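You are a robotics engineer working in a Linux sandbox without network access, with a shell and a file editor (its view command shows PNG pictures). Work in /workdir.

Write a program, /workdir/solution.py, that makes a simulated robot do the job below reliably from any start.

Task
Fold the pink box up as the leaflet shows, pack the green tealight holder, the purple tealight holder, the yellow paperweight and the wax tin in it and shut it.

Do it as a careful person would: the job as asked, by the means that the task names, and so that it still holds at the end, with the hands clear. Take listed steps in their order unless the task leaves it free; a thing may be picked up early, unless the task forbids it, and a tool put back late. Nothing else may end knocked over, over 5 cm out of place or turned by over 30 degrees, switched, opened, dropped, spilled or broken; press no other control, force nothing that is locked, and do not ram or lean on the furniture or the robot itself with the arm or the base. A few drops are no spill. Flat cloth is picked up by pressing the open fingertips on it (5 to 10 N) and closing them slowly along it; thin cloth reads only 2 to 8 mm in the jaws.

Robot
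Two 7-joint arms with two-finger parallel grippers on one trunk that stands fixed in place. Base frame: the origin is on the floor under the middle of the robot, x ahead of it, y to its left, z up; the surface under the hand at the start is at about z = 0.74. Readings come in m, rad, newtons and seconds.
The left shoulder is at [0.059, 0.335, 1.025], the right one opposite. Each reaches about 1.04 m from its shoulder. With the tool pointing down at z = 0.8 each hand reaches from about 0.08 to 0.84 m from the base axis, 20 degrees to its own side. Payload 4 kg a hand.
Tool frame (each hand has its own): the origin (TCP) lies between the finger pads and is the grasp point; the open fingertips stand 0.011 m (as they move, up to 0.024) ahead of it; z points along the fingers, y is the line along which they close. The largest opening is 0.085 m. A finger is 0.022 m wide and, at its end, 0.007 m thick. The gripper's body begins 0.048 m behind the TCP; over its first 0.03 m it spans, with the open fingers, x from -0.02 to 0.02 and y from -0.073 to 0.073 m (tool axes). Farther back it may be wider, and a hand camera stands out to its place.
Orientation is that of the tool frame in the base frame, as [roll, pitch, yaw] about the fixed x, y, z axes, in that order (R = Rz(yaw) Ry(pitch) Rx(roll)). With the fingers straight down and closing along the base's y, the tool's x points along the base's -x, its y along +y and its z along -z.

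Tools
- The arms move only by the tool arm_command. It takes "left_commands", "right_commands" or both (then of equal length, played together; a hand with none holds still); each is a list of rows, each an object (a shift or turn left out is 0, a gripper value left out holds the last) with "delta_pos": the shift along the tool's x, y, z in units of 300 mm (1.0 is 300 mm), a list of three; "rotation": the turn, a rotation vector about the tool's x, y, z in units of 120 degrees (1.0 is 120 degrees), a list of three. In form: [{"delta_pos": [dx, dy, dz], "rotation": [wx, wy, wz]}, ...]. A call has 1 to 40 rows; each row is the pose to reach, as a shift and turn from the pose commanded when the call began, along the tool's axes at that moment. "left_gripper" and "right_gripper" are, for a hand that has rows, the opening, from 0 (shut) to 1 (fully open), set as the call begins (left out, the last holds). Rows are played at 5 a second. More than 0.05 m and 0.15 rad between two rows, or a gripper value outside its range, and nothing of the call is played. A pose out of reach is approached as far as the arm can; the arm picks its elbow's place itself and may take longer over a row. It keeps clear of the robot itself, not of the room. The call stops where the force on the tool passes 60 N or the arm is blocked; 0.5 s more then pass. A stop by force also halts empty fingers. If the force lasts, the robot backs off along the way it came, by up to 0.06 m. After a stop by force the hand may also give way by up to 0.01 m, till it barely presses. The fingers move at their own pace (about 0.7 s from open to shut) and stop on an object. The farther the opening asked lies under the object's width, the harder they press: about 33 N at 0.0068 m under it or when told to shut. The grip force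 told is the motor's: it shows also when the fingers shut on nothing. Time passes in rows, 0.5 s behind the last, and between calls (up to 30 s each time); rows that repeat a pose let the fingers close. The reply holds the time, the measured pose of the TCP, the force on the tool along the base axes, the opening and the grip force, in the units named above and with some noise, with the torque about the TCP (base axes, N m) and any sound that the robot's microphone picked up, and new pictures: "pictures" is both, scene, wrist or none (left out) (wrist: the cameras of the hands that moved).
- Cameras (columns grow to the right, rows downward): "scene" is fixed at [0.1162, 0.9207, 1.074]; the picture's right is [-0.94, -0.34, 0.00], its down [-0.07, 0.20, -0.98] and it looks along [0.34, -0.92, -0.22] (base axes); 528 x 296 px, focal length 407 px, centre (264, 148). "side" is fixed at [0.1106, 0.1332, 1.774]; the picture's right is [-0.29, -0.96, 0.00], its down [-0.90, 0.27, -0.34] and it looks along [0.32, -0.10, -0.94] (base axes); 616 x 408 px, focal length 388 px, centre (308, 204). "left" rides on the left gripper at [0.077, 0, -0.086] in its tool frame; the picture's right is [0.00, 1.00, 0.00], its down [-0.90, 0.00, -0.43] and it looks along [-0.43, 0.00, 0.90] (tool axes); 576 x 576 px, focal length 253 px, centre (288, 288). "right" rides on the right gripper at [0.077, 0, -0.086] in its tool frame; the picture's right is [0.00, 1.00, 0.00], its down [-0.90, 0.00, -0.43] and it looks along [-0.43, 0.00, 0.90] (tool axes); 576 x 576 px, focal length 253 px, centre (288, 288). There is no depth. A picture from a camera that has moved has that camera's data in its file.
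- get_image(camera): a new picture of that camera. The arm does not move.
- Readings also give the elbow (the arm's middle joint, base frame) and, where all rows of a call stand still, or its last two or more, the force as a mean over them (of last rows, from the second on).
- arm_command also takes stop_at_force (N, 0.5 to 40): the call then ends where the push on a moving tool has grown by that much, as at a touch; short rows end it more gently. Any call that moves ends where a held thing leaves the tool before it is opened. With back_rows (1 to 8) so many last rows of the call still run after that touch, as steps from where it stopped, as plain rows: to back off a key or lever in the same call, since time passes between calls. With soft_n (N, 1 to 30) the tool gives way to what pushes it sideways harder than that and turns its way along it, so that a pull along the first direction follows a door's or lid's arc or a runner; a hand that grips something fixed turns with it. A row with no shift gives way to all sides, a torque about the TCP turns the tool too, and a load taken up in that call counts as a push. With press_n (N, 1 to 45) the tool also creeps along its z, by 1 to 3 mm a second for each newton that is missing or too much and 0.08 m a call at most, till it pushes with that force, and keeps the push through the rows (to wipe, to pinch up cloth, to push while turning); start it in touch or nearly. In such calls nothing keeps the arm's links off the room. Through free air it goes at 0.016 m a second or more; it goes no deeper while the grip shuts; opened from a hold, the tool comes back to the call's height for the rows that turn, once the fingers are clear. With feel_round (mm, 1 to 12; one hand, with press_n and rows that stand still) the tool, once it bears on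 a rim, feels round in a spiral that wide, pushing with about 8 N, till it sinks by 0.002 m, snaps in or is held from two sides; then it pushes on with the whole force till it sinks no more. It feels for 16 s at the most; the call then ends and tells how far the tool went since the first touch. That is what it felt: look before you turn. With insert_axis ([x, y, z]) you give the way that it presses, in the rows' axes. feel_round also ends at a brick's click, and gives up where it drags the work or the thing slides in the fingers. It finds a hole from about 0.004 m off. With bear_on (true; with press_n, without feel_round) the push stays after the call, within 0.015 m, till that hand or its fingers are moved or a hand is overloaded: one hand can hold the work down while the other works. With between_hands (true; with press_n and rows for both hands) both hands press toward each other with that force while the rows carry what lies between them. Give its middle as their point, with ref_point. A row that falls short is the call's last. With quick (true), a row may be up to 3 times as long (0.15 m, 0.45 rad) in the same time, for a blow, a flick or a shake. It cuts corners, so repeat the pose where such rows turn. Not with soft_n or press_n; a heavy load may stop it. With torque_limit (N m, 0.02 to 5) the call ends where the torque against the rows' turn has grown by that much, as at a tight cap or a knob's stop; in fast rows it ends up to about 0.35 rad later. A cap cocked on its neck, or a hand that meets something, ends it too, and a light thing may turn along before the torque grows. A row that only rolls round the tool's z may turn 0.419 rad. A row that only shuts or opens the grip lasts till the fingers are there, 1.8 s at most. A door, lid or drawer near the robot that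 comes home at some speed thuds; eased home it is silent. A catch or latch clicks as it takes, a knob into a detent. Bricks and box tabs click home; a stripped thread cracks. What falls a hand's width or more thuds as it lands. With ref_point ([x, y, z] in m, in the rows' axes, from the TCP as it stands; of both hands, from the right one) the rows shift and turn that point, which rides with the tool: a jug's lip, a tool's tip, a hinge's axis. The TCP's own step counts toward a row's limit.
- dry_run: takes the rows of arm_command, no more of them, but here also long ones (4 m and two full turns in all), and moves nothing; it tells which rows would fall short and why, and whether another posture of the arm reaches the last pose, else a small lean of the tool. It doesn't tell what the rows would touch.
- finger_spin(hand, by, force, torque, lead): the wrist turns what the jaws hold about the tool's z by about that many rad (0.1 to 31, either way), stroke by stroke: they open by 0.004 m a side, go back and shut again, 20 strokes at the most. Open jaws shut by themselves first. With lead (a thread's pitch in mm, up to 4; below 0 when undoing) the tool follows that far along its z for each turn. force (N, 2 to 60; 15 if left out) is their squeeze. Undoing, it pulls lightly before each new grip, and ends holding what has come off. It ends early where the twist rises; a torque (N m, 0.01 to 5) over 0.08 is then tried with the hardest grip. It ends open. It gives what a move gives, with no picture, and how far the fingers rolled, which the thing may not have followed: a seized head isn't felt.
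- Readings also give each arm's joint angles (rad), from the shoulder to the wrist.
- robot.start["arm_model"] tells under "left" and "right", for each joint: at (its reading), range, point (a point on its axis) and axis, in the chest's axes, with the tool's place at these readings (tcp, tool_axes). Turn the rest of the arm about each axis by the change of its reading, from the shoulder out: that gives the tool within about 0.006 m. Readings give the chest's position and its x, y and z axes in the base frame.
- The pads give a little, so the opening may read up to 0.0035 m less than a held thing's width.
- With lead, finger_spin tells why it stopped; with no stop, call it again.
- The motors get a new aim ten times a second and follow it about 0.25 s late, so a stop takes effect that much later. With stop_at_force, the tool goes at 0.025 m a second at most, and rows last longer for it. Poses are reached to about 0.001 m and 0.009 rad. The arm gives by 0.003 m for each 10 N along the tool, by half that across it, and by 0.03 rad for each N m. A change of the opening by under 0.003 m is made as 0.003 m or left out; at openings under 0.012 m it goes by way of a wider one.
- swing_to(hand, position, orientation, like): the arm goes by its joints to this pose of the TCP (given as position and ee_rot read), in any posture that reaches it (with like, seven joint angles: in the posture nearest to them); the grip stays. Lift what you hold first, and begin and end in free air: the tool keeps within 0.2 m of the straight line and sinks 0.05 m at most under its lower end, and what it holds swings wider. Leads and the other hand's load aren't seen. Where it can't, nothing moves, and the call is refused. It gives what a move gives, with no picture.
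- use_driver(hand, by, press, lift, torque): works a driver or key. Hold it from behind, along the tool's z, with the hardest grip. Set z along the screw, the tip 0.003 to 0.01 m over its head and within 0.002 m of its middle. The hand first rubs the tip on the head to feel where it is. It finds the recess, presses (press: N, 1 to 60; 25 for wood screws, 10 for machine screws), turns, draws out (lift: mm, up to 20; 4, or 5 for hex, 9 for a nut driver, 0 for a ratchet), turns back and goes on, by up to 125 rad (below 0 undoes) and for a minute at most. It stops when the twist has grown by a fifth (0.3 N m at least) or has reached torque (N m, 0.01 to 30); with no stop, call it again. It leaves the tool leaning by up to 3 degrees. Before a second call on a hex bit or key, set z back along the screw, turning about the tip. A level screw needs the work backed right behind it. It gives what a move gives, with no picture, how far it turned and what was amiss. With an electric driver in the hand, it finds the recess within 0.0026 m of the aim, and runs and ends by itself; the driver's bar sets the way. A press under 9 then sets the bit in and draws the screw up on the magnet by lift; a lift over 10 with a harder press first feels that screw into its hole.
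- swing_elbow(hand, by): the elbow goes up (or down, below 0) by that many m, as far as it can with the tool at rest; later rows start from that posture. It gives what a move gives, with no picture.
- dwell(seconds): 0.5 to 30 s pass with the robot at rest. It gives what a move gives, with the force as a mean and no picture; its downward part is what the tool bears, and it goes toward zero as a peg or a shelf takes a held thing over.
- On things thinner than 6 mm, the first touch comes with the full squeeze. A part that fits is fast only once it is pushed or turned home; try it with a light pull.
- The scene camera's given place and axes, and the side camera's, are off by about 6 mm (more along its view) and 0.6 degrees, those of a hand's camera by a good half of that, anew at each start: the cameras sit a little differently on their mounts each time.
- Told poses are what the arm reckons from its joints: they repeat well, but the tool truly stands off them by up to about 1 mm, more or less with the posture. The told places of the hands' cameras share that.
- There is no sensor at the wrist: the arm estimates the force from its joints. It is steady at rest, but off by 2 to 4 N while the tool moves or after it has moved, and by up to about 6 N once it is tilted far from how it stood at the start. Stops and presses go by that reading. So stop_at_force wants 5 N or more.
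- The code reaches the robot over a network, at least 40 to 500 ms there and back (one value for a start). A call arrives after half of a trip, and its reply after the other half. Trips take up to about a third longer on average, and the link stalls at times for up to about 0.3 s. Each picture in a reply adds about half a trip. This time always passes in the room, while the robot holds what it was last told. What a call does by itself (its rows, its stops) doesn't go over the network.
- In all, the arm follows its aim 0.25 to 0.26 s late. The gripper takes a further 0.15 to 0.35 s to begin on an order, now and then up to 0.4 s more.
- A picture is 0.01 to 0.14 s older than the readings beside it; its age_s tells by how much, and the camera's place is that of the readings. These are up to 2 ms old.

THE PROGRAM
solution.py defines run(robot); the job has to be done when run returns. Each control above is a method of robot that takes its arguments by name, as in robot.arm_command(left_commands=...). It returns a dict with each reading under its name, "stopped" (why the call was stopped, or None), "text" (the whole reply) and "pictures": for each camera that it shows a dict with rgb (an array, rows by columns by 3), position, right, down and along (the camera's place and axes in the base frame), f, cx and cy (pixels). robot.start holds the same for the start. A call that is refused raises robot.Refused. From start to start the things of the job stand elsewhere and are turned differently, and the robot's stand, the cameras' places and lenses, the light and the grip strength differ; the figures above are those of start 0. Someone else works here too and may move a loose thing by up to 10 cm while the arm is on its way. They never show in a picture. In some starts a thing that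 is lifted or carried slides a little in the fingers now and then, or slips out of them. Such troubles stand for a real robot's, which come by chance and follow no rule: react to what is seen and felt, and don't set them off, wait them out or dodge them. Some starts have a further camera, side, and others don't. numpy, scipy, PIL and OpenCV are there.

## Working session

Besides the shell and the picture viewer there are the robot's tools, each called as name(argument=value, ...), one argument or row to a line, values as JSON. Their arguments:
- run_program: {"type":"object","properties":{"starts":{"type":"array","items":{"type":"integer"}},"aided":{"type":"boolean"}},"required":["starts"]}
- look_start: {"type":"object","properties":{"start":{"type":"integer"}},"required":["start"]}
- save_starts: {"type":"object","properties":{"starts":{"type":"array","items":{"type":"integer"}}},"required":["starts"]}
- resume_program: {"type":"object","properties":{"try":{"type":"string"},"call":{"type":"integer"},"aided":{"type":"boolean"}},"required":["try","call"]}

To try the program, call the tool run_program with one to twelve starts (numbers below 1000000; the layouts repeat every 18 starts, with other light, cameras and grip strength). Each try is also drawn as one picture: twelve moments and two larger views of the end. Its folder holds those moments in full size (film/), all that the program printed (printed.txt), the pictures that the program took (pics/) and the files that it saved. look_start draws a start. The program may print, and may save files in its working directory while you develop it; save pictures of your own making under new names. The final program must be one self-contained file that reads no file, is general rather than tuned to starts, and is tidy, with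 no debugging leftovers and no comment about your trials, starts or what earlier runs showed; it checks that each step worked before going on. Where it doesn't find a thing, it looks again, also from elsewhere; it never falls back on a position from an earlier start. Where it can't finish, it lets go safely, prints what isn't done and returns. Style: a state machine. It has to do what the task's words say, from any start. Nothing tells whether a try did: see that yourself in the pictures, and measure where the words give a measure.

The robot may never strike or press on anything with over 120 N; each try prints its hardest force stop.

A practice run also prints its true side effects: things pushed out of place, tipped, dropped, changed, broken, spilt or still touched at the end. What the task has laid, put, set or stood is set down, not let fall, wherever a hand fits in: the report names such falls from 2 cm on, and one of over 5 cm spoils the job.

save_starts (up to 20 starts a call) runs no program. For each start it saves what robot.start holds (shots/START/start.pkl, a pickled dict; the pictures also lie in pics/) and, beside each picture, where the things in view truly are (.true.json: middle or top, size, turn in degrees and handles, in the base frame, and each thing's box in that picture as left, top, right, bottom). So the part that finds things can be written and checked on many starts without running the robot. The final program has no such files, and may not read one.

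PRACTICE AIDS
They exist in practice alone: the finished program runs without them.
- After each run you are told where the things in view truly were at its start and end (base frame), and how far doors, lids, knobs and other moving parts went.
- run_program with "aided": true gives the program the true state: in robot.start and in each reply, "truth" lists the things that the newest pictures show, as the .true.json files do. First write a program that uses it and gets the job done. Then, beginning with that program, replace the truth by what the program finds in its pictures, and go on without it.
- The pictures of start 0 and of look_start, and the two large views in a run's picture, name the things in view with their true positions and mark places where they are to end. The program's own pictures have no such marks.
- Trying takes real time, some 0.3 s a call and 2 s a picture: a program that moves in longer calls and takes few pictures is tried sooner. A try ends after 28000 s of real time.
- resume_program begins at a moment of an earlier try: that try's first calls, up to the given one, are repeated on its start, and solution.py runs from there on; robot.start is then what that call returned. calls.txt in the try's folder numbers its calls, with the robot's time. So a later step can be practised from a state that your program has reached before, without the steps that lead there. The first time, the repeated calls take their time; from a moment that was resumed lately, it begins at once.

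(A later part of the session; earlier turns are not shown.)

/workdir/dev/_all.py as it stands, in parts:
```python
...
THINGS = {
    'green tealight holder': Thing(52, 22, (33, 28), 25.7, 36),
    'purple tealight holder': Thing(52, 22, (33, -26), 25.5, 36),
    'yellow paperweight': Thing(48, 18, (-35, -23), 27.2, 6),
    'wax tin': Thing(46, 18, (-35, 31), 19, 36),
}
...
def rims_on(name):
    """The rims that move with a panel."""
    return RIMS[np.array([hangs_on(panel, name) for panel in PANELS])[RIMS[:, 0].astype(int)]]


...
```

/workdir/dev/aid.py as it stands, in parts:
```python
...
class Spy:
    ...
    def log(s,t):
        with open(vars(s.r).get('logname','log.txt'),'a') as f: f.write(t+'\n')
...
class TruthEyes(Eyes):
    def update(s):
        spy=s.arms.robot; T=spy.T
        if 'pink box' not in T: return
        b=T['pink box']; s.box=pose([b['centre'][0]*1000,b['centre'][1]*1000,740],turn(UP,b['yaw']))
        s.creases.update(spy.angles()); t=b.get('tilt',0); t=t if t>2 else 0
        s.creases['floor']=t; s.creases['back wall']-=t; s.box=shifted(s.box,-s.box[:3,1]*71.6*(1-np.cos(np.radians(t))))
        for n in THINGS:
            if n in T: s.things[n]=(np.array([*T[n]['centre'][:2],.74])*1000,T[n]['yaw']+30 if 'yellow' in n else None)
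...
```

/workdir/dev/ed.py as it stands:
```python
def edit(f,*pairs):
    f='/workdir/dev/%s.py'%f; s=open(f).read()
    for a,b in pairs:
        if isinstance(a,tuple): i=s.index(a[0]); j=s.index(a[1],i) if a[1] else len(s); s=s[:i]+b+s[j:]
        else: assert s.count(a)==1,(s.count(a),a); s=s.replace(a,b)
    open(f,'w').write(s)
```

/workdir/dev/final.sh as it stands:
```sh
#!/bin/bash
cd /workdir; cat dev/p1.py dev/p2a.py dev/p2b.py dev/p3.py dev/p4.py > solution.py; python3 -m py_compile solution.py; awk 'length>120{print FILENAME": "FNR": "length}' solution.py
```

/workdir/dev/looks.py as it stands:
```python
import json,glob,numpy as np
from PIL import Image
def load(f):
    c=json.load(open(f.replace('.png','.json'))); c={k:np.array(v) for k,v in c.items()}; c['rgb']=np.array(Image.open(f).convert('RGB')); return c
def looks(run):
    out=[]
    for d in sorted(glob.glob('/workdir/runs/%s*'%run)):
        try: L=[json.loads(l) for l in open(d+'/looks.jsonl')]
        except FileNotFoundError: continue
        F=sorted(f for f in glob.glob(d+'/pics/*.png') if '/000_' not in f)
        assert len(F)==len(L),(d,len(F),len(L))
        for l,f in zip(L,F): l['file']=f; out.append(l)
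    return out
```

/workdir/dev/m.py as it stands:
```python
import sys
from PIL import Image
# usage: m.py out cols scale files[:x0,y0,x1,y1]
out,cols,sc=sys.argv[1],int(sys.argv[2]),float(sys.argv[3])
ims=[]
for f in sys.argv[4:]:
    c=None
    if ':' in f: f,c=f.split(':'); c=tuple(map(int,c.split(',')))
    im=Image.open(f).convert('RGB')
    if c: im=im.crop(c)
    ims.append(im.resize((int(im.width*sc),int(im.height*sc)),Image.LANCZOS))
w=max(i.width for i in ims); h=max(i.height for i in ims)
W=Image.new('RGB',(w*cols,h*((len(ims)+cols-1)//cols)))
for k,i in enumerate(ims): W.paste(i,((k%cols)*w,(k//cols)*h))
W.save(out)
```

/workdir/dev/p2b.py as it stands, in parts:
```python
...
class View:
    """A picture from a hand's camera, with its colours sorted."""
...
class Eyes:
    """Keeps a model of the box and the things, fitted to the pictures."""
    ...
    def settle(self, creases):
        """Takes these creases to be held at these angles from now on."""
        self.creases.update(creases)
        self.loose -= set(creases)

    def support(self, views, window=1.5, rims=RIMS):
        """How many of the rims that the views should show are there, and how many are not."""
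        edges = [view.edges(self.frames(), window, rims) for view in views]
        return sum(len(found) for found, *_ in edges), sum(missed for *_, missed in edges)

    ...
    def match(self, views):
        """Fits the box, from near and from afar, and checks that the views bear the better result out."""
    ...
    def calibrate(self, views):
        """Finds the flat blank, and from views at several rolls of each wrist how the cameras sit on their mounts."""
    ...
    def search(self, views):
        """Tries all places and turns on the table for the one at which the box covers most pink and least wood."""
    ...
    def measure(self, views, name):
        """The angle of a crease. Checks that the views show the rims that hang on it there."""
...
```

```bash
cd /workdir && P=runs/055_start15/pics; python3 dev/m.py dev/a.png 3 0.8 $P/500_right.png $P/510_right.png $P/522_right.png; cat dev/aid.py
```

```text
# ======== development only
import json, time
np.set_printoptions(suppress=True)
SHORT={'floor':'fl','left side':'Ls','right side':'Rs','left front ear':'LF','right front ear':'RF','left back ear':'LB','right back ear':'RB','front wall':'fw','wall top':'top','inner wall':'in','back wall':'bw','lid':'lid','flap':'flap','left wing':'Lw','right wing':'Rw'}
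class Spy:
    def __init__(s,robot,model=None):
        s.r=robot; s.Refused=getattr(robot,'Refused',RuntimeError); s.start=dict(robot.start); s.T={}; s.n=0; s.job=None; s.seen={}
        if 'left_position' not in s.start: s.start={**robot.dwell(seconds=.5),**s.start}
        if 'arm_model' not in s.start: s.start['arm_model']=model
        s.note(s.start)
    def note(s,rep):
        t=rep.get('truth',[]); t=t['things'] if isinstance(t,dict) else t
        s.T.update({x['name']:x for x in t}); s.seen={x['name']:x for x in t}
    def angles(s): return {n[9:].replace('lid ',''):t['now'] for n,t in s.T.items() if 'now' in t}
    def state(s):
        A=s.angles(); b=s.T.get('pink box',{})
        return ' '.join('%s=%.0f'%(v,A[k]) for k,v in SHORT.items() if abs(A.get(k,0))>.9)+' %s %s %s'%(b.get('centre'),b.get('yaw'),b.get('tilt'))
    def get_image(s,camera):
        rep=s.r.get_image(camera=camera); s.n+=1; s.note(rep)
        s.log('#%d pic %s %s'%(s.n,camera,s.state()))
        if rep['pictures']:
            with open('looks.jsonl','a') as f: f.write(json.dumps({'n':s.n,'cam':camera,'truth':s.T,'tools':{h:s.job.arms.pose(h).tolist() for h in HANDS},'gaps':{h:s.job.arms.gap(h) for h in HANDS},'box':s.job.eyes.box.tolist(),'creases':s.job.eyes.creases})+'\n')
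        return rep
    def log(s,t):
        with open(vars(s.r).get('logname','log.txt'),'a') as f: f.write(t+'\n')
    def swing_to(s,**k):
        try: rep=s.r.swing_to(**k)
        except s.Refused as e: s.log('   ! swing refused %s'%e); print('  swing refused',s.n); raise
        s.n+=1; s.note(rep); h=k['hand']; s.log('#%d t=%.0f swing_to %s q%s\n      %s'%(s.n,rep['t'],h,np.round(np.degrees(rep[h+'_joint angles'])).astype(int),s.state())); return rep
    def dwell(s,**k): s.n+=1; return s.r.dwell(**k)
    def arm_command(s,**k):
        import inspect
        rep=s.r.arm_command(**k); s.n+=1; s.note(rep); B=np.linalg.inv(s.job.eyes.box)
        who='<'.join('%s:%d'%(f.function,f.lineno) for f in inspect.stack(0)[2:5])
        out='#%d t=%.0f %s'%(s.n,rep['t'],who)
        for h in HANDS:
            if h+'_commands' in k:
                T=pose(np.array(rep[h+'_position'])*1000,Rotation.from_euler('xyz',rep[h+'_ee_rot']).as_matrix()); g=rep[h+'_opening']*1000
                out+=' | %s%d %s F%s g%.1f q%s'%(h[0],len(k[h+'_commands']),np.round(moved(B@T,[0,0,tip_ahead(g)]),1),np.round(B[:3,:3]@rep[h+'_force']).astype(int),g,np.round(np.degrees(rep[h+'_joint angles'])).astype(int))
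        s.log(out+'\n      '+s.state())
        for l in rep['text'].split('\n'):
            if l and not l.startswith(('t:','left_','right_','chest','left joints','right joints')):
                s.log('   ! '+l)
                if not re.search('held thing|stops so far|heard: (click|nothing)|joints allow',l): print('  !#%d'%s.n,who[:30],l[:130])
        return rep
class TruthEyes(Eyes):
    def update(s):
        spy=s.arms.robot; T=spy.T
        if 'pink box' not in T: return
        b=T['pink box']; s.box=pose([b['centre'][0]*1000,b['centre'][1]*1000,740],turn(UP,b['yaw']))
        s.creases.update(spy.angles()); t=b.get('tilt',0); t=t if t>2 else 0
        s.creases['floor']=t; s.creases['back wall']-=t; s.box=shifted(s.box,-s.box[:3,1]*71.6*(1-np.cos(np.radians(t))))
        for n in THINGS:
            if n in T: s.things[n]=(np.array([*T[n]['centre'][:2],.74])*1000,T[n]['yaw']+30 if 'yellow' in n else None)
    def look(s,hand): s.arms.robot.get_image(camera=hand)
    def match(s,views): s.update()
    calibrate=search=match
    def measure(s,views,name,most=0): s.update(); return s.creases[name]+(s.creases['wall top'] if name=='inner wall' else 0)
    def find(s,views,name,most=0): s.update(); return True
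    def clutter(s,p): return 0
    def free_ahead(s,v): return 110
def watch(spy,job):
    """logs what the vision makes of each picture against the truth"""
    E=job.eyes
    def wrapf(name):
        f=getattr(E,name)
        def g(views,*a,**k):
            t=time.process_time()
            try: r=f(views,*a,**k); return r
            except Trouble as e: r='FAIL'; raise
            finally:
                b=spy.T.get('pink box'); out=''
                if name=='find':
                    if r and a[0] in spy.T: out='%s %s'%(a[0][:3],np.round(E.things[a[0]][0][:2]-np.array(spy.T[a[0]]['centre'][:2])*1000,1))
                    elif len(a)<2 or a[1]>2: out='%s NOT FOUND'%a[0][:3]
                elif b:
                    A=spy.angles(); A['floor']=b['tilt']; A['back wall']=A.get('back wall',0)-b['tilt']; out='%s %s %.1f sup%s %s'%(r if r is not None else '',np.round((E.box[:2,3]-np.array(b['centre'][:2])*1000)@E.box[:2,:2]+[0,71.6*(1-np.cos(np.radians(b['tilt'])))],1),wrap(bearing(E.box[:,0])-b['yaw']),tuple(map(int,E.support(views,2))),' '.join('%s%+.0f'%(SHORT[n],E.creases[n]-A.get(n,0)) for n in SHORT if abs(E.creases[n]-A.get(n,0))>4))
                    if name=='calibrate': out+=' '+str({h:np.round(m,2).tolist() for h,m in E.mounts.items()})
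                if out: spy.log('   V %s %s'%(name,out))
        setattr(E,name,g)
    fa=E.free_ahead
    def g(v): r=fa(v); spy.log('   V free %s'%r); return r
    E.free_ahead=g
    for n in ('match','measure','find','calibrate'): wrapf(n)
def restore(spy,job,first,mounts):
    E=job.eyes; job.arms.clicks=int(first>5); E.mounts={h:np.array(m) for h,m in (mounts or E.mounts).items()}
    job.arms.lift(*HANDS,to=job.height(190)); job.overview(); job.overview(430,200,0); E.__class__,c=TruthEyes,E.__class__; E.update(); E.__class__=c
    E.loose={n for n,a in E.creases.items() if a>5}
    if first>5: E.settle(LOCKED)
    job.retreat(*HANDS)
def dev_run(robot,first=0,last=99,model=None,truth=False,tries=3,mounts=None,before=None):
    global Eyes,Job,STATES,TRIES
    if truth: Eyes=TruthEyes
    spy=Spy(robot,model); job=Job(spy); spy.job=job; local='logname' in vars(robot)
    if not truth: watch(spy,job)
    if first: restore(spy,job,first,mounts)
    if before: before(job)
    def logged(k,action):
        def g(*a):
            try: action(*a)
            except (Trouble,spy.Refused) as t:
                spy.log('   == %s TROUBLE %s'%(k,t)); print(k,'#%d'%spy.n,'TROUBLE',spy.state(),robot.report() if local else ''); raise
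            spy.log('   == %s done'%k)
            if local: print(k,'#%d t=%.0f'%(spy.n,job.arms.now['t']),spy.state() if k in (4,5,7,8,9,10,11,16) else '',robot.report())
            else: print('%s#%d'%(k,spy.n),end=' ')
        return g
    keep=Job,STATES,TRIES
    job.take_stock=logged('stock',job.take_stock)
    STATES=[(t,logged(k,a) if first<=k<=last else lambda j:None,b) for k,(t,a,b) in enumerate(STATES)]; Job=lambda r:job; TRIES=tries
    try: final_run(spy)
    finally: Job,STATES,TRIES=keep
    print(spy.state(),[(n[:3],np.round(moved(np.linalg.inv(job.eyes.box),np.array(spy.T[n]['centre'])*1000)).tolist(),spy.T[n]['tilt']) for n in THINGS if n in spy.T])
    return job
```

View /workdir/dev/a.png

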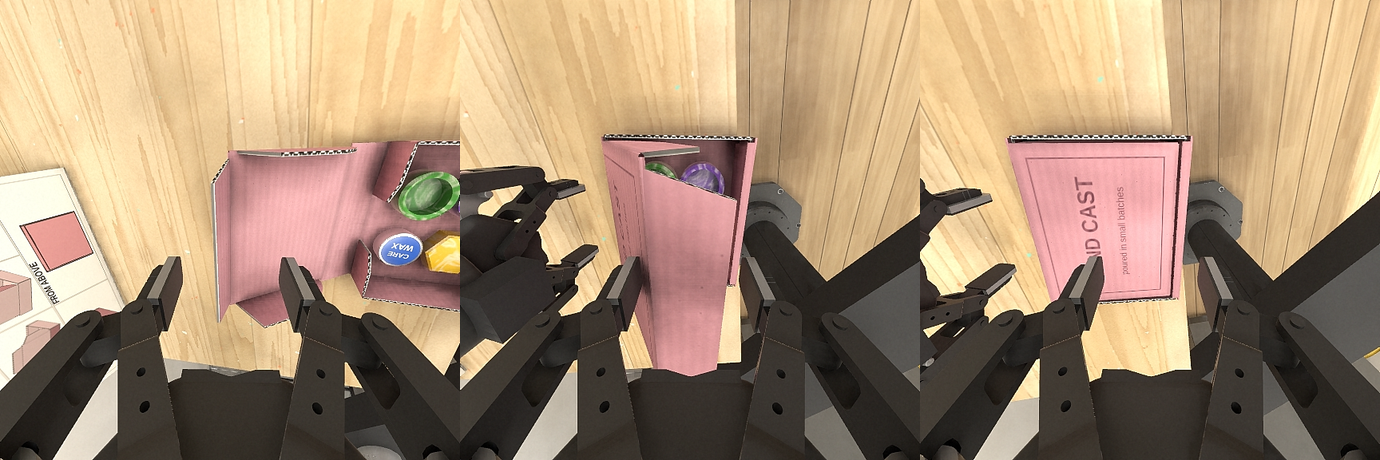

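```bash
cd /workdir && cat > dev/x3.py <<'E'
import sys; sys.path.insert(0,'dev')
exec(''.join(open('dev/%s.py'%p).read() for p in ('p1','p2a','p2b')))
from looks import *
def one(d):
    try: log=open(d+'/log.txt').read()
    except FileNotFoundError: return ''
    m=re.search(r"V calibrate.*?(\{.*\})",log)
    if not m: return ''
    M=eval(m.group(1)); L=[l for l in looks(d[5:]) if d[5:]+'/' in l['file']]
    k=[i for i,l in enumerate(L) if l['creases']['back wall']==90 and l['creases']['lid']==28]
    if not k or len(L)<k[0]+3: return ''
    out=d
    for fixed in (0,1):
        l=L[k[0]]; E=Eyes(None); E.box=np.array(l['box']); E.creases=dict(l['creases'])
        E.loose={'back wall','lid','flap','left back ear','right back ear'}
        if fixed: E.settle({'back wall':90,'left back ear':90,'right back ear':90})
        def err(l):
            b=l['truth']['pink box']; return str(np.round((E.box[:2,3]-np.array(b['centre'][:2])*1000)@E.box[:2,:2],1))
        V=lambda l:View(l['cam'],load(l['file']),np.array(M[l['cam']]))
        try:
            E.match([V(l)]); out+=' | '+err(l)
            E.creases.update({'back wall':89,'lid':92,'flap':88})
            l=L[k[0]+1]; E.match([V(l)]); out+=err(l)
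            l=L[k[0]+2]; out+=' %.0f'%E.measure([V(l)],'lid')
        except Trouble as t: out+=' FAIL'
    return out+' true %.0f'%[t['now'] for n,t in L[k[0]+2]['truth'].items() if n.endswith(' lid')][0]
if __name__=='__main__':
    from multiprocessing import Pool
    for r in Pool(2).map(one,sorted(glob.glob('runs/0[3-5]*'))):
        if r: print(r)
E
OMP_NUM_THREADS=1 python3 dev/x3.py
```

```text
runs/049_start10 | [ 0.5 -1.6][ 1.7 -2.3] 94 | [ 0.7 -1.9][ 0.6 -1.5] 91 true 94
runs/049_start11 | [-1.8 -0.4][-2.2 -1.6] 94 | [-1.9 -0.9][-2.2 -0.5] FAIL true 95
runs/049_start5 | [-1.7  0.1][-2.4 -0.6] 93 | [-1.9 -0.4][-1.3  0.4] FAIL true 94
runs/049_start8 | [ 0.3 -0. ][ 0.4 -0.9] 94 | [ 0.5 -0.4] FAIL true 94
runs/049_start9 | [0.5 0.1][ 1.8 -0.6] 94 | [ 0.6 -0.1][0.5 0.3] 91 true 94
runs/055_start0 | [ 0.2 -1.7][ 0.9 -2.2] 94 | [ 0.2 -1.9][ 0.8 -1.1] FAIL true 94
runs/055_start1 | [0.1 0.4][ 0.1 -0.4] 91 | [-0.1 -0. ][ 0.2 -0.3] 90 true 91
runs/055_start15 | [0.8 7.3][0.7 6.6] 79 | [ 0.8 -2.1][ 0.8 -2.4] 90 true 91
runs/055_start4 | [-1.9  1.1][-2.5  1.2] 91 | [-2.1  0.8][-2.3  1.4] 91 true 91
```

```bash
cd /workdir && python3 - <<'E'
s=open('dev/x3.py').read()
s=s.replace("""'lid':92,'flap':88})
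""","""'lid':92,'flap':88}); E.loose|={'back wall'} if fixed else set()
""").replace("""out+=' %.0f'%E.measure([V(l)],'lid')""","""out+=' %.0f'%E.measure([V(l)],'lid')+str(tuple(map(int,E.support([V(l)],3,rims_on('lid')))))
            if fixed:
                for a in range(60,104,4): E.creases['lid']=a; out+=' %d'%np.dot(E.support([V(l)],5),(1,-2))""")
open('dev/x3.py','w').write(s)
E
OMP_NUM_THREADS=1 python3 dev/x3.py; python3 dev/m.py dev/a.png 4 0.6 $(for d in runs/049_start{10,11,5,8,9} runs/055_start{0,1,4}; do ls $d/pics/*.png | tail -1; done)
```

```text
runs/049_start10 | [ 0.5 -1.6][ 1.7 -2.3] 94(22, 1) | [ 0.7 -1.9][ 1.7 -2.4] 94(24, 1) 40 52 73 73 59 48 29 34 118 102 102 true 94
runs/049_start11 | [-1.8 -0.4][-2.2 -1.6] 94(19, 1) | [-1.9 -0.9][-2.2 -1.6] 94(19, 1) 91 87 95 97 72 72 72 60 131 120 120 true 95
runs/049_start5 | [-1.7  0.1][-2.4 -0.6] 93(18, 0) | [-1.9 -0.4][-2.4 -0.6] 93(18, 0) 64 76 90 92 65 59 31 70 140 121 121 true 94
runs/049_start8 | [ 0.3 -0. ][ 0.4 -0.9] 94(29, 6) | [ 0.5 -0.4][ 0.5 -0.9] 93(11, 0) 38 64 65 51 35 16 6 38 109 83 98 true 94
runs/049_start9 | [0.5 0.1][ 1.8 -0.6] 94(21, 0) | [ 0.6 -0.1][ 1.8 -0.6] 94(21, 0) 60 72 89 59 63 55 33 56 137 119 119 true 94
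runs/055_start0 | [ 0.2 -1.7][ 0.9 -2.2] 94(6, 0) | [ 0.2 -1.9][ 0.9 -2.2] 94(6, 0) 40 38 47 40 54 68 32 34 97 92 92 true 94
runs/055_start1 | [0.1 0.4][ 0.1 -0.4] 91(15, 1) | [-0.1 -0. ][ 0.1 -0.4] 91(19, 1) 70 70 78 52 47 23 33 117 103 103 103 true 91
runs/055_start15 | [0.8 7.3][0.7 6.6] 79(19, 0) | [ 0.8 -2.1][ 0.8 -2.3] 90(23, 1) 50 63 78 44 19 8 26 112 95 95 106 true 91
runs/055_start4 | [-1.9  1.1][-2.5  1.2] 91(20, 1) | [-2.1  0.8][-2.5  1.2] 91(20, 1) 86 112 90 65 57 31 36 116 109 109 118 true 91
```

View /workdir/dev/a.png

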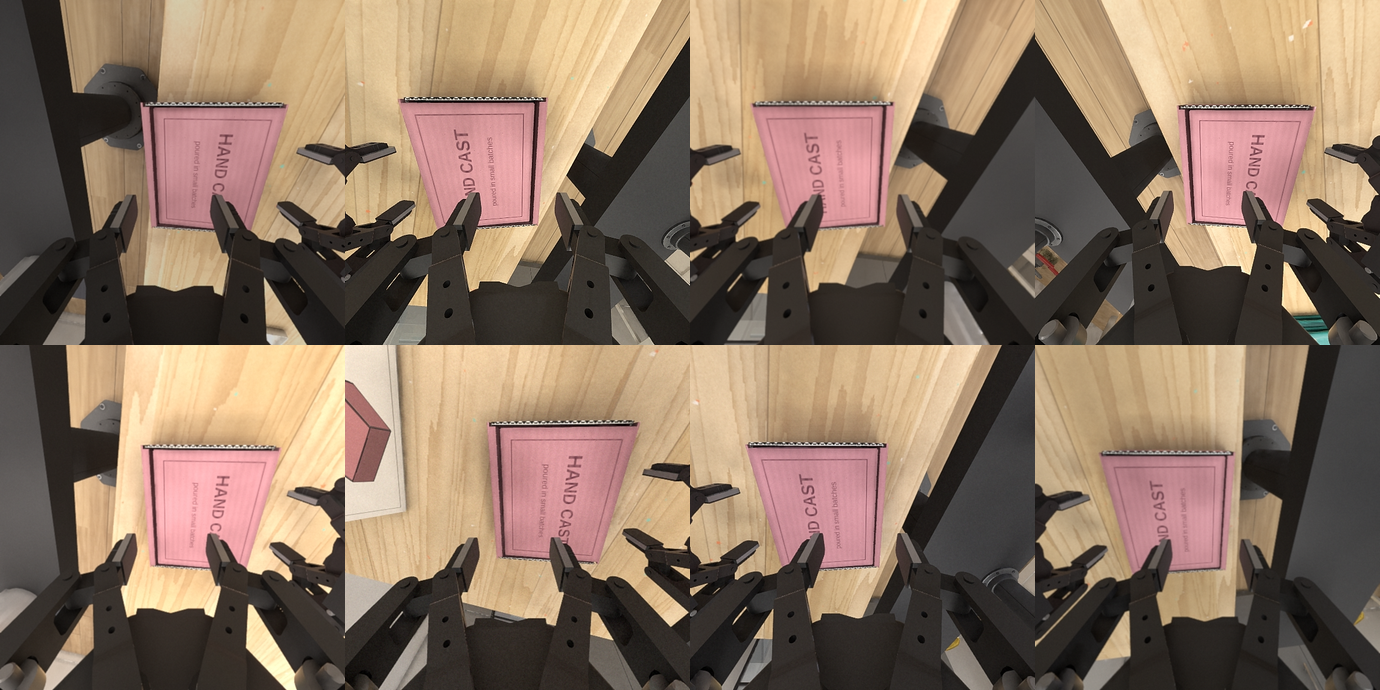

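```bash
cd /workdir && OMP_NUM_THREADS=1 python3 dev/v6.py 055 049 | grep -v free > /tmp/before.txt; python3 - <<'E'
import sys; sys.path.insert(0,'dev')
from ed import edit
edit('p3',("""            eyes.creases.update({'back wall': 90, 'lid': 28})
""","""            eyes.settle({'back wall': 90, 'left back ear': 90, 'right back ear': 90})
            eyes.creases['lid'] = 28
"""),
("""        eyes.creases.update({'back wall': 89, 'lid': 92, 'flap': 88})
""","""        eyes.creases.update({'back wall': 89, 'lid': 92, 'flap': 88})
        eyes.loose.add('back wall')
"""))
edit('p2a',("""# width between the fingers, height, place in the box, radius and corners of the coloured top
Thing = namedtuple('Thing', 'width height slot radius corners')""","""# width between the fingers, height, place in the box, corners of the top, radius of each patch of colour on it
Thing = namedtuple('Thing', 'width height slot corners radii')"""),
("(33, 28), 25.7, 36)","(33, 28), 36, [25.7])"),("(33, -26), 25.5, 36)","(33, -26), 36, [25.5])"),
("(-35, -23), 27.2, 6)","(-35, -23), 6, [27.2])"),("(-35, 31), 19, 36)","(-35, 31), 36, [19, 19, 19, 22.5])"))
edit('p2b',("""        self.colours = dict(zip(THINGS, (""","""        label = [(warm < -limit) & (self.pink > 0) & (self.pink + warm < 0) for limit in (.1, .06, .035)]
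        glare = cv2.connectedComponents(np.uint8(label[-1] | (warm < .02) & (blue > 200)))[1]
        self.colours = dict(zip(THINGS, ("""),
("""            [(warm < -limit) & (self.pink > 0) & (self.pink + warm < 0) for limit in (.1, .06, .035)])))""",
"""            [*label, np.isin(glare, glare[label[-1]])])))"""),
("""        contours = [contour for mask in masks
""","""        contours = [(contour, radius) for mask, radius in zip(masks, thing.radii)
"""),
("        for contour in contours:","        for contour, radius in contours:"),
("scale / thing.radius","scale / radius"),
("""                rim = values[:2] + thing.radius * np.transpose(""","""                rim = values[:2] + radius * np.transpose("""))
E
grep -n "\.radius" dev/*.py | head; python3 dev/x2.py | sed 's/rgb.*pink//'; OMP_NUM_THREADS=1 python3 dev/v6.py 055 049 | grep -v free > /tmp/after.txt; grep wax /tmp/before.txt; echo; cat /tmp/after.txt
```

```text
dev/_all.py:596:            if not .7 < size * scale / thing.radius < 1.8 or np.linalg.norm(start[:2] - (450, 0)) > 560:
dev/_all.py:602:                rim = values[:2] + thing.radius * np.transpose(
435_left.png [190 190] 15  [-0.012 -0.001  0.002] [np.float64(9.2), np.float64(8.0), np.float64(0.6)]
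440_left.png [272 281] 13  [-0.007  0.008  0.053] [np.float64(7.5), np.float64(4.2), np.float64(2.2), np.float64(0.7)]
446_left.png [347 153] 32  [-0.001  0.068  0.107] [np.float64(0.4), np.float64(0.7), np.float64(0.8), np.float64(0.5)]
452_left.png [287 279] 26  [-0.008 -0.002  0.028] [np.float64(0.4)]
458_left.png [190 189] 15  [-0.013 -0.006  0.011] [np.float64(7.0), np.float64(5.2), np.float64(0.5)]
463_left.png [366 262] 13  [-0.009 -0.006  0.004] [np.float64(2.5), np.float64(0.6)]
468_left.png [232 353] 11  [0.019 0.064 0.093] [np.float64(0.4), np.float64(0.4), np.float64(0.5), np.float64(0.4)]
473_left.png [287 274] 26  [-0.007  0.002  0.045] [np.float64(6.6), np.float64(0.8), np.float64(0.5)]
wax 0 193 med 2.1 [(np.float64(0.4), 8, '055_start0/pics/426_right.png'), (np.float64(0.4), 6, '055_start1/pics/473_left.png'), (np.float64(0.3), 6, '055_start15/pics/493_left.png')] 12
wax 1.2 6 med 1.6 [] 0
wax 2.2 10 med 3.6 [(np.float64(3.1), 7, '049_start9/pics/018_right.png')] 1

gre 0 186 med 2.2 [(np.float64(0.8), 12, '055_start0/pics/224_right.png'), (np.float64(1.0), 8, '055_start15/pics/440_left.png'), (np.float64(0.8), 11, '055_start15/pics/468_left.png')] 12
gre 1.2 23 med 2.4 [(np.float64(1.3), 6, '055_start1/pics/447_left.png')] 1
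gre 2.2 13 med 4.0 [(np.float64(2.8), 13, '055_start0/pics/126_right.png'), (np.float64(3.2), 8, '049_start5/pics/152_left.png')] 2
pur 0 161 med 2.2 [(np.float64(0.6), 6, '055_start15/pics/410_right.png'), (np.float64(0.8), 9, '055_start15/pics/440_left.png'), (np.float64(0.7), 6, '049_start10/pics/438_left.png')] 6
pur 1.2 29 med 2.9 [(np.float64(1.3), 7, '055_start1/pics/447_left.png'), (np.float64(1.4), 6, '055_start15/pics/010_left.png'), (np.float64(2.2), 9, '055_start15/pics/256_right.png')] 7
pur 2.2 14 med 6.5 [(np.float64(2.3), 10, '055_start0/pics/426_right.png'), (np.float64(2.2), 6, '055_start1/pics/064_left.png'), (np.float64(3.3), 21, '055_start1/pics/094_left.png')] 8
yel 0 168 med 2.3 [(np.float64(0.7), 6, '055_start15/pics/011_right.png')] 1
yel 1.2 23 med 3.1 [(np.float64(1.5), 7, '055_start1/pics/303_right.png'), (np.float64(1.8), 8, '055_start1/pics/382_left.png'), (np.float64(1.2), 7, '049_start5/pics/093_left.png')] 5
yel 2.2 13 med 12.6 [(np.float64(2.8), 7, '055_start0/pics/175_left.png'), (np.float64(2.4), 19, '055_start15/pics/064_left.png'), (np.float64(2.9), 15, '055_start4/pics/017_left.png')] 11
wax 0 203 med 2.0 [(np.float64(0.4), 8, '055_start0/pics/426_right.png'), (np.float64(0.4), 6, '055_start15/pics/500_right.png'), (np.float64(0.4), 6, '049_start11/pics/324_right.png')] 9
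wax 1.2 4 med 1.1 [] 0
wax 2.2 8 med 3.6 [(np.float64(3.1), 7, '049_start9/pics/018_right.png')] 1
```

```bash
cd /workdir && dev/final.sh && mkdir -p dev/bak13 && cp dev/p*.py solution.py dev/bak13/ && grep -n "truth\|dev_run\|open(" solution.py; wc solution.py
```

```text
 1591  9519 80895 solution.py
```

run_program(
  starts=[38,39,42,43,44],
)

```text
start 38: the program ran to its end; ended at 961 s after 416 calls; force stops 0; side effects: none; picture: runs/056_start38/film.png
truly, at the start (base frame, m): pink box middle [0.41, -0.066, 0.741], turned -101.0 degrees; green tealight holder middle [0.596, 0.108, 0.751], turned -48.0 degrees; pink box inside top [0.412, -0.067, 0.743], turned -101.0 degrees; purple tealight holder middle [0.511, -0.382, 0.751], turned -146.0 degrees; yellow paperweight middle [0.322, -0.398, 0.749], turned -61.0 degrees; wax tin middle [0.29, 0.157, 0.749], turned 48.0 degrees; folded teal t-shirt middle [0.396, -0.595, 0.771], turned -89.0 degrees; pink box left side middle [0.432, 0.043, 0.741], turned to 0.0 degrees (shut 90.0, open 0.0); pink box left back ear middle [0.526, 0.024, 0.741], turned to 0.0 degrees (shut 90.0, open 0.0); folded teal t-shirt middle [0.399, -0.59, 0.75], turned -91.0 degrees; white tray middle [0.589, -0.6, 0.749], turned -90.0 degrees; pink box left front ear middle [0.336, 0.061, 0.741], turned to -0.0 degrees (shut 90.0, open 0.0); pink box back wall middle [0.505, -0.085, 0.741], turned to -0.0 degrees (shut 90.0, open 0.0); pink box left lid wing middle [0.617, -0.005, 0.741], turned to 0.0 degrees (shut 90.0, open 0.0); pink box front wall middle [0.316, -0.048, 0.741], turned to -0.0 degrees (shut 90.0, open 0.0); pink box wall top middle [0.289, -0.042, 0.741], turned to -0.0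 degrees (shut 90.0, open 0.0)
truly, at the end (base frame, m): pink box middle [0.403, -0.065, 0.741], turned -103.0 degrees; green tealight holder middle [0.422, -0.105, 0.754], turned -61.0 degrees; pink box inside top [0.405, -0.065, 0.743], turned -103.0 degrees; purple tealight holder middle [0.37, -0.091, 0.754], turned -99.0 degrees; yellow paperweight middle [0.389, -0.025, 0.752], turned -73.0 degrees; wax tin middle [0.446, -0.037, 0.752], turned 50.0 degrees; pink box right lid wing middle [0.389, -0.146, 0.77], turned to 89.7 degrees (shut 90.0, open 0.0); pink box right side middle [0.384, -0.149, 0.766], turned to 89.4 degrees (shut 90.0, open 0.0); pink box left side middle [0.422, 0.02, 0.766], turned to 89.4 degrees (shut 90.0, open 0.0); pink box left lid wing middle [0.426, 0.015, 0.77], turned to 89.5 degrees (shut 90.0, open 0.0); pink box right back ear middle [0.457, -0.138, 0.766], turned to 89.5 degrees (shut 90.0, open 0.0); pink box left front ear middle [0.349, 0.007, 0.766], turned to 89.6 degrees (shut 90.0, open 0.0); pink box left back ear middle [0.483, -0.022, 0.766], turned to 89.4 degrees (shut 90.0, open 0.0); pink box right front ear middle [0.324, -0.105, 0.766], turned to 89.6 degrees (shut 90.0, open 0.0); pink box lid middle [0.41, -0.066, 0.789], turned to 93.7 degrees (shut 90.0, open 0.0); pink box wall top middle [0.336, -0.049, 0.791], turned to 83.7 degrees (shut 90.0, open 0.0)
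truly, parts that move: pink box left side turns from 90 (shut) to 0 (open) degrees: 0 at the start, 0 to 136 on the way, 89.4 at the end; pink box left back ear turns from 90 (shut) to 0 (open) degrees: 0 at the start, -2.6 to 162.4 on the way, 89.4 at the end; pink box left front ear turns from 90 (shut) to 0 (open) degrees: -0 at the start, -2.6 to 162.3 on the way, 89.6 at the end; pink box back wall turns from 90 (shut) to 0 (open) degrees: -0 at the start, -1 to 90.5 on the way, 87.7 at the end; pink box left lid wing turns from 90 (shut) to 0 (open) degrees: 0 at the start, 0 to 170.5 on the way, 89.5 at the end; pink box front wall turns from 90 (shut) to 0 (open) degrees: -0 at the start, -0.1 to 90.6 on the way, 89.4 at the end; pink box wall top turns from 90 (shut) to 0 (open) degrees: -0 at the start, -0 to 86.9 on the way, 83.7 at the end; pink box right back ear turns from 90 (shut) to 0 (open) degrees: 0 at the start, -3 to 162.3 on the way, 89.5 at the end
The box is folded, packed and shut.

start 39: the program ran to its end; ended at 925 s after 442 calls; force stops 0; side effects: none; picture: runs/056_start39/film.png
truly, at the start (base frame, m): pink box middle [0.441, 0.015, 0.741], turned -95.0 degrees; green tealight holder middle [0.397, 0.286, 0.751], turned -60.0 degrees; pink box inside top [0.443, 0.015, 0.743], turned -95.0 degrees; purple tealight holder middle [0.399, -0.26, 0.751], turned -172.0 degrees; yellow paperweight middle [0.619, -0.171, 0.749], turned -21.0 degrees; wax tin middle [0.53, 0.223, 0.749], turned -11.0 degrees; pink box left side middle [0.452, 0.126, 0.741], turned to 0.0 degrees (shut 90.0, open 0.0); pink box left back ear middle [0.547, 0.117, 0.741], turned to 0.0 degrees (shut 90.0, open 0.0);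 pink box right side middle [0.431, -0.095, 0.741], turned to 0.0 degrees (shut 90.0, open 0.0); pink box left front ear middle [0.355, 0.135, 0.741], turned to -0.0 degrees (shut 90.0, open 0.0); pink box right back ear middle [0.526, -0.104, 0.741], turned to 0.0 degrees (shut 90.0, open 0.0); pink box right front ear middle [0.334, -0.086, 0.741], turned to -0.0 degrees (shut 90.0, open 0.0); pink box left lid wing middle [0.64, 0.098, 0.741], turned to 0.0 degrees (shut 90.0, open 0.0); pink box back wall middle [0.537, 0.006, 0.741], turned to -0.0 degrees (shut 90.0, open 0.0); pink box right lid wing middle [0.621, -0.102, 0.741], turned to 0.0 degrees (shut 90.0, open 0.0); pink box front wall middle [0.345, 0.024, 0.741], turned to -0.0 degrees (shut 90.0, open 0.0)
truly, at the end (base frame, m): pink box middle [0.352, 0.025, 0.741], turned -97.0 degrees; green tealight holder middle [0.379, -0.012, 0.754], turned -82.0 degrees; pink box inside top [0.354, 0.025, 0.743], turned -97.0 degrees; purple tealight holder middle [0.32, -0.004, 0.754], turned -165.0 degrees; yellow paperweight middle [0.333, 0.064, 0.752], turned -8.0 degrees; wax tin middle [0.387, 0.057, 0.752], turned -18.0 degrees; pink box left lid wing middle [0.365, 0.107, 0.77], turned to 88.8 degrees (shut 90.0, open 0.0); pink box left side middle [0.363, 0.112, 0.766], turned to 89.3 degrees (shut 90.0, open 0.0); pink box right lid wing middle [0.343, -0.056, 0.77], turned to 88.9 degrees (shut 90.0, open 0.0); pink box right side middle [0.341, -0.061, 0.766], turned to 89.3 degrees (shut 90.0, open 0.0); pink box right back ear middle [0.412, -0.042, 0.766], turned to 89.8 degrees (shut 90.0, open 0.0); pink box left back ear middle [0.427, 0.075, 0.766], turned to 89.8 degrees (shut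 90.0, open 0.0); pink box left front ear middle [0.291, 0.091, 0.766], turned to 89.6 degrees (shut 90.0, open 0.0); folded teal t-shirt middle [0.396, -0.495, 0.771], turned -89.0 degrees; pink box back wall middle [0.423, 0.016, 0.766], turned to 90.3 degrees (shut 90.0, open 0.0); pink box lid middle [0.357, 0.025, 0.789], turned to 91.2 degrees (shut 90.0, open 0.0)
truly, parts that move: pink box left side turns from 90 (shut) to 0 (open) degrees: 0 at the start, 0 to 135.7 on the way, 89.3 at the end; pink box left back ear turns from 90 (shut) to 0 (open) degrees: 0 at the start, -2.1 to 161 on the way, 89.8 at the end; pink box right side turns from 90 (shut) to 0 (open) degrees: 0 at the start, 0 to 135.8 on the way, 89.3 at the end; pink box left front ear turns from 90 (shut) to 0 (open) degrees: -0 at the start, -2.1 to 162.6 on the way, 89.6 at the end; pink box right back ear turns from 90 (shut) to 0 (open) degrees: 0 at the start, -2.3 to 163.9 on the way, 89.8 at the end; pink box right front ear turns from 90 (shut) to 0 (open) degrees: -0 at the start, -2.3 to 160.2 on the way, 89.6 at the end; pink box left lid wing turns from 90 (shut) to 0 (open) degrees: 0 at the start, 0 to 170.1 on the way, 88.8 at the end; pink box back wall turns from 90 (shut) to 0 (open) degrees: -0 at the start, -1.8 to 90.5 on the way, 90.3 at the end
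The box is folded, packed and shut.

start 42: the program ran to its end; ended at 876 s after 418 calls; force stops 0; side effects: none; picture: runs/056_start42/film.png
truly, at the start (base frame, m): pink box middle [0.405, -0.029, 0.741], turned -61.0 degrees; green tealight holder middle [0.435, 0.271, 0.751], turned -18.0 degrees; pink box inside top [0.407, -0.028, 0.743], turned -61.0 degrees; purple tealight holder middle [0.412, -0.259, 0.751], turned -124.0 degrees; yellow paperweight middle [0.544, -0.21, 0.749], turned -105.0 degrees; wax tin middle [0.321, 0.171, 0.749], turned 40.0 degrees; pink box left lid wing middle [0.523, 0.152, 0.741], turned to 0.0 degrees (shut 90.0, open 0.0); pink box left back ear middle [0.435, 0.115, 0.741], turned to 0.0 degrees (shut 90.0, open 0.0); pink box lid middle [0.569, 0.062, 0.741], turned to -0.0 degrees (shut 90.0, open 0.0); pink box lid flap middle [0.644, 0.104, 0.741], turned to 0.0 degrees (shut 90.0, open 0.0); pink box back wall middle [0.489, 0.018, 0.741], turned to -0.0 degrees (shut 90.0, open 0.0); pink box left side middle [0.351, 0.069, 0.741], turned to 0.0 degrees (shut 90.0, open 0.0); pink box right lid wing middle [0.62, -0.024, 0.741], turned to 0.0 degrees (shut 90.0, open 0.0); pink box right front ear middle [0.374, -0.173, 0.741], turned to -0.0 degrees (shut 90.0, open 0.0); pink box right side middle [0.459, -0.126, 0.741], turned to 0.0 degrees (shut 90.0, open 0.0); pink box right back ear middle [0.543, -0.079, 0.741], turned to 0.0 degrees (shut 90.0, open 0.0)
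truly, at the end (base frame, m): pink box middle [0.395, -0.033, 0.741], turned -61.0 degrees; green tealight holder middle [0.437, -0.048, 0.754], turned -4.0 degrees; pink box inside top [0.396, -0.032, 0.743], turned -61.0 degrees; purple tealight holder middle [0.388, -0.074, 0.754], turned -110.0 degrees; yellow paperweight middle [0.361, -0.012, 0.752], turned -31.0 degrees; wax tin middle [0.409, 0.014, 0.752], turned 55.0 degrees; pink box left back ear middle [0.426, 0.052, 0.766], turned to 89.8 degrees (shut 90.0, open 0.0); pink box right side middle [0.436, -0.109, 0.766], turned to 89.4 degrees (shut 90.0, open 0.0); pink box right front ear middle [0.362, -0.116, 0.766], turned to 89.6 degrees (shut 90.0, open 0.0); pink box right lid wing middle [0.436, -0.104, 0.77], turned to 89.2 degrees (shut 90.0, open 0.0); folded teal t-shirt middle [0.396, -0.495, 0.771], turned -89.0 degrees; pink box left lid wing middle [0.357, 0.04, 0.77], turned to 88.6 degrees (shut 90.0, open 0.0); pink box left side middle [0.353, 0.043, 0.766], turned to 89.4 degrees (shut 90.0, open 0.0); folded teal t-shirt middle [0.399, -0.49, 0.75], turned -91.0 degrees; pink box wall top middle [0.335, -0.066, 0.791], turned to 77.5 degrees (shut 90.0, open 0.0); pink box back wall middle [0.458, 0.001, 0.766], turned to 90.3 degrees (shut 90.0, open 0.0)
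truly, parts that move: pink box left lid wing turns from 90 (shut) to 0 (open) degrees: 0 at the start, 0 to 170.4 on the way, 88.6 at the end; pink box left back ear turns from 90 (shut) to 0 (open) degrees: 0 at the start, -3.6 to 161 on the way, 89.8 at the end; pink box lid turns from 90 (shut) to 0 (open) degrees: -0 at the start, -0.1 to 91.7 on the way, 91.7 at the end; pink box lid flap turns from 90 (shut) to 0 (open) degrees: 0 at the start, 0 to 109.2 on the way, 88.6 at the end; pink box back wall turns from 90 (shut) to 0 (open) degrees: -0 at the start, -1.8 to 90.5 on the way, 90.3 at the end; pink box left side turns from 90 (shut) to 0 (open) degrees: 0 at the start, 0 to 136.5 on the way, 89.4 at the end; pink box right lid wing turns from 90 (shut) to 0 (open) degrees: 0 at the start, 0 to 171.1 on the way, 89.2 at the end; pink box right front ear turns from 90 (shut) to 0 (open) degrees: -0 at the start, -1.3 to 162.7 on the way, 89.6 at the end
The box is folded, packed and shut.

start 43: the program ran to its end; ended at 926 s after 425 calls; force stops 0; side effects: none; picture: runs/056_start43/film.png
truly, at the start (base frame, m): pink box middle [0.427, 0.036, 0.741], turned -103.0 degrees; green tealight holder middle [0.514, 0.244, 0.751], turned 124.0 degrees; pink box inside top [0.429, 0.035, 0.743], turned -103.0 degrees; purple tealight holder middle [0.476, -0.268, 0.751], turned -67.0 degrees; yellow paperweight middle [0.383, -0.204, 0.749], turned 157.0 degrees; wax tin middle [0.367, 0.279, 0.749], turned -1.0 degrees; pink box right back ear middle [0.495, -0.094, 0.741], turned to 0.0 degrees (shut 90.0, open 0.0); pink box right lid wing middle [0.59, -0.106, 0.741], turned to 0.0 degrees (shut 90.0, open 0.0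); pink box left side middle [0.453, 0.144, 0.741], turned to 0.0 degrees (shut 90.0, open 0.0); pink box right side middle [0.402, -0.073, 0.741], turned to 0.0 degrees (shut 90.0, open 0.0); pink box left back ear middle [0.546, 0.122, 0.741], turned to 0.0 degrees (shut 90.0, open 0.0); pink box left front ear middle [0.358, 0.166, 0.741], turned to -0.0 degrees (shut 90.0, open 0.0); pink box back wall middle [0.521, 0.014, 0.741], turned to -0.0 degrees (shut 90.0, open 0.0); pink box lid middle [0.61, -0.007, 0.741], turned to 0.0 degrees (shut 90.0, open 0.0); pink box left lid wing middle [0.635, 0.09, 0.741], turned to 0.0 degrees (shut 90.0, open 0.0); pink box lid flap middle [0.694, -0.027, 0.741], turned to 0.0 degrees (shut 90.0, open 0.0)
truly, at the end (base frame, m): pink box middle [0.369, 0.049, 0.741], turned -101.0 degrees; green tealight holder middle [0.391, 0.012, 0.754], turned 98.0 degrees; pink box inside top [0.371, 0.048, 0.743], turned -101.0 degrees; purple tealight holder middle [0.338, 0.021, 0.754], turned -61.0 degrees; yellow paperweight middle [0.355, 0.085, 0.752], turned 168.0 degrees; wax tin middle [0.41, 0.076, 0.752], turned -10.0 degrees; pink box left side middle [0.386, 0.134, 0.766], turned to 89.4 degrees (shut 90.0, open 0.0); pink box left lid wing middle [0.387, 0.129, 0.769], turned to 88.7 degrees (shut 90.0, open 0.0); pink box right lid wing middle [0.356, -0.032, 0.769], turned to 89.1 degrees (shut 90.0, open 0.0); pink box right side middle [0.353, -0.036, 0.766], turned to 89.4 degrees (shut 90.0, open 0.0); pink box right back ear middle [0.425, -0.022, 0.766], turned to 89.7 degrees (shut 90.0, open 0.0); pink box left back ear middle [0.447, 0.094, 0.766], turned to 89.7 degrees (shut 90.0, open 0.0); pink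 box left front ear middle [0.313, 0.118, 0.766], turned to 89.6 degrees (shut 90.0, open 0.0); pink box back wall middle [0.439, 0.035, 0.766], turned to 90.2 degrees (shut 90.0, open 0.0); pink box lid middle [0.374, 0.048, 0.788], turned to 92.1 degrees (shut 90.0, open 0.0); pink box right front ear middle [0.291, 0.005, 0.766], turned to 89.6 degrees (shut 90.0, open 0.0)
truly, parts that move: pink box right back ear turns from 90 (shut) to 0 (open) degrees: 0 at the start, -2.8 to 162.8 on the way, 89.7 at the end; pink box right lid wing turns from 90 (shut) to 0 (open) degrees: 0 at the start, 0 to 170 on the way, 89.1 at the end; pink box left side turns from 90 (shut) to 0 (open) degrees: 0 at the start, 0 to 135.9 on the way, 89.4 at the end; pink box right side turns from 90 (shut) to 0 (open) degrees: 0 at the start, 0 to 136.1 on the way, 89.4 at the end; pink box left back ear turns from 90 (shut) to 0 (open) degrees: 0 at the start, -2.6 to 164.2 on the way, 89.7 at the end; pink box left front ear turns from 90 (shut) to 0 (open) degrees: -0 at the start, -2.7 to 161.8 on the way, 89.6 at the end; pink box back wall turns from 90 (shut) to 0 (open) degrees: -0 at the start, -0.9 to 90.5 on the way, 90.2 at the end; pink box lid turns from 90 (shut) to 0 (open) degrees: 0 at the start, -0.1 to 92.1 on the way, 92.1 at the end
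The box is folded, packed and shut.

start 44: the program ran to its end; ended at 970 s after 421 calls; force stops 0; side effects: none; picture: runs/056_start44/film.png
truly, at the start (base frame, m): pink box middle [0.51, 0.003, 0.741], turned -108.0 degrees; green tealight holder middle [0.661, 0.202, 0.751], turned 130.0 degrees; pink box inside top [0.511, 0.003, 0.743], turned -108.0 degrees; purple tealight holder middle [0.577, -0.246, 0.751], turned 63.0 degrees; yellow paperweight middle [0.475, -0.351, 0.749], turned -47.0 degrees; wax tin middle [0.473, 0.231, 0.749], turned 161.0 degrees; pink box left side middle [0.544, 0.109, 0.741], turned to 0.0 degrees (shut 90.0, open 0.0); pink box right back ear middle [0.565, -0.132, 0.741], turned to 0.0 degrees (shut 90.0, open 0.0); pink box left front ear middle [0.452, 0.139, 0.741], turned to -0.0 degrees (shut 90.0, open 0.0); pink box right side middle [0.475, -0.102, 0.741], turned to 0.0 degrees (shut 90.0, open 0.0); pink box left back ear middle [0.635, 0.078, 0.741], turned to 0.0 degrees (shut 90.0, open 0.0); pink box right lid wing middle [0.659, -0.152, 0.741], turned to 0.0 degrees (shut 90.0, open 0.0); pink box right front ear middle [0.382, -0.072, 0.741], turned to -0.0 degrees (shut 90.0, open 0.0); pink box back wall middle [0.601, -0.027, 0.741], turned to -0.0 degrees (shut 90.0, open 0.0); pink box front wall middle [0.418, 0.033, 0.741], turned to -0.0 degrees (shut 90.0, open 0.0); pink box wall top middle [0.392, 0.042, 0.741], turned to -0.0 degrees (shut 90.0, open 0.0)
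truly, at the end (base frame, m): pink box middle [0.424, 0.034, 0.741], turned -108.0 degrees; green tealight holder middle [0.439, -0.005, 0.754], turned 97.0 degrees; pink box inside top [0.425, 0.034, 0.743], turned -108.0 degrees; purple tealight holder middle [0.389, 0.012, 0.754], turned 75.0 degrees; yellow paperweight middle [0.413, 0.075, 0.752], turned 39.0 degrees; wax tin middle [0.463, 0.059, 0.752], turned 143.0 degrees; pink box right lid wing middle [0.4, -0.045, 0.77], turned to 89.2 degrees (shut 90.0, open 0.0); pink box left side middle [0.451, 0.116, 0.766], turned to 89.3 degrees (shut 90.0, open 0.0); pink box right side middle [0.397, -0.048, 0.766], turned to 89.3 degrees (shut 90.0, open 0.0); pink box left lid wing middle [0.452, 0.111, 0.77], turned to 89.2 degrees (shut 90.0, open 0.0); pink box left front ear middle [0.377, 0.11, 0.766], turned to 89.6 degrees (shut 90.0, open 0.0); pink box right back ear middle [0.47, -0.044, 0.766], turned to 89.8 degrees (shut 90.0, open 0.0); pink box wall top middle [0.359, 0.055, 0.791], turned to 83.7 degrees (shut 90.0, open 0.0); pink box left back ear middle [0.507, 0.069, 0.766], turned to 89.8 degrees (shut 90.0, open 0.0); pink box right front ear middle [0.341, 0.001, 0.766], turned to 89.6 degrees (shut 90.0, open 0.0); pink box lid middle [0.428, 0.033, 0.789], turned to 91.3 degrees (shut 90.0, open 0.0)
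truly, parts that move: pink box left side turns from 90 (shut) to 0 (open) degrees: 0 at the start, 0 to 135.5 on the way, 89.3 at the end; pink box right back ear turns from 90 (shut) to 0 (open) degrees: 0 at the start, -2 to 163.5 on the way, 89.8 at the end; pink box left front ear turns from 90 (shut) to 0 (open) degrees: -0 at the start, -2 to 162.8 on the way, 89.6 at the end; pink box right side turns from 90 (shut) to 0 (open) degrees: 0 at the start, 0 to 135.7 on the way, 89.3 at the end; pink box left back ear turns from 90 (shut) to 0 (open) degrees: 0 at the start, -1.9 to 160.2 on the way, 89.8 at the end; pink box right lid wing turns from 90 (shut) to 0 (open) degrees: 0 at the start, 0 to 169.9 on the way, 89.2 at the end; pink box right front ear turns from 90 (shut) to 0 (open) degrees: -0 at the start, -2.1 to 161.9 on the way, 89.6 at the end; pink box back wall turns from 90 (shut) to 0 (open) degrees: -0 at the start, -1.5 to 90.5 on the way, 90.3 at the end
The box is folded, packed and shut.
```

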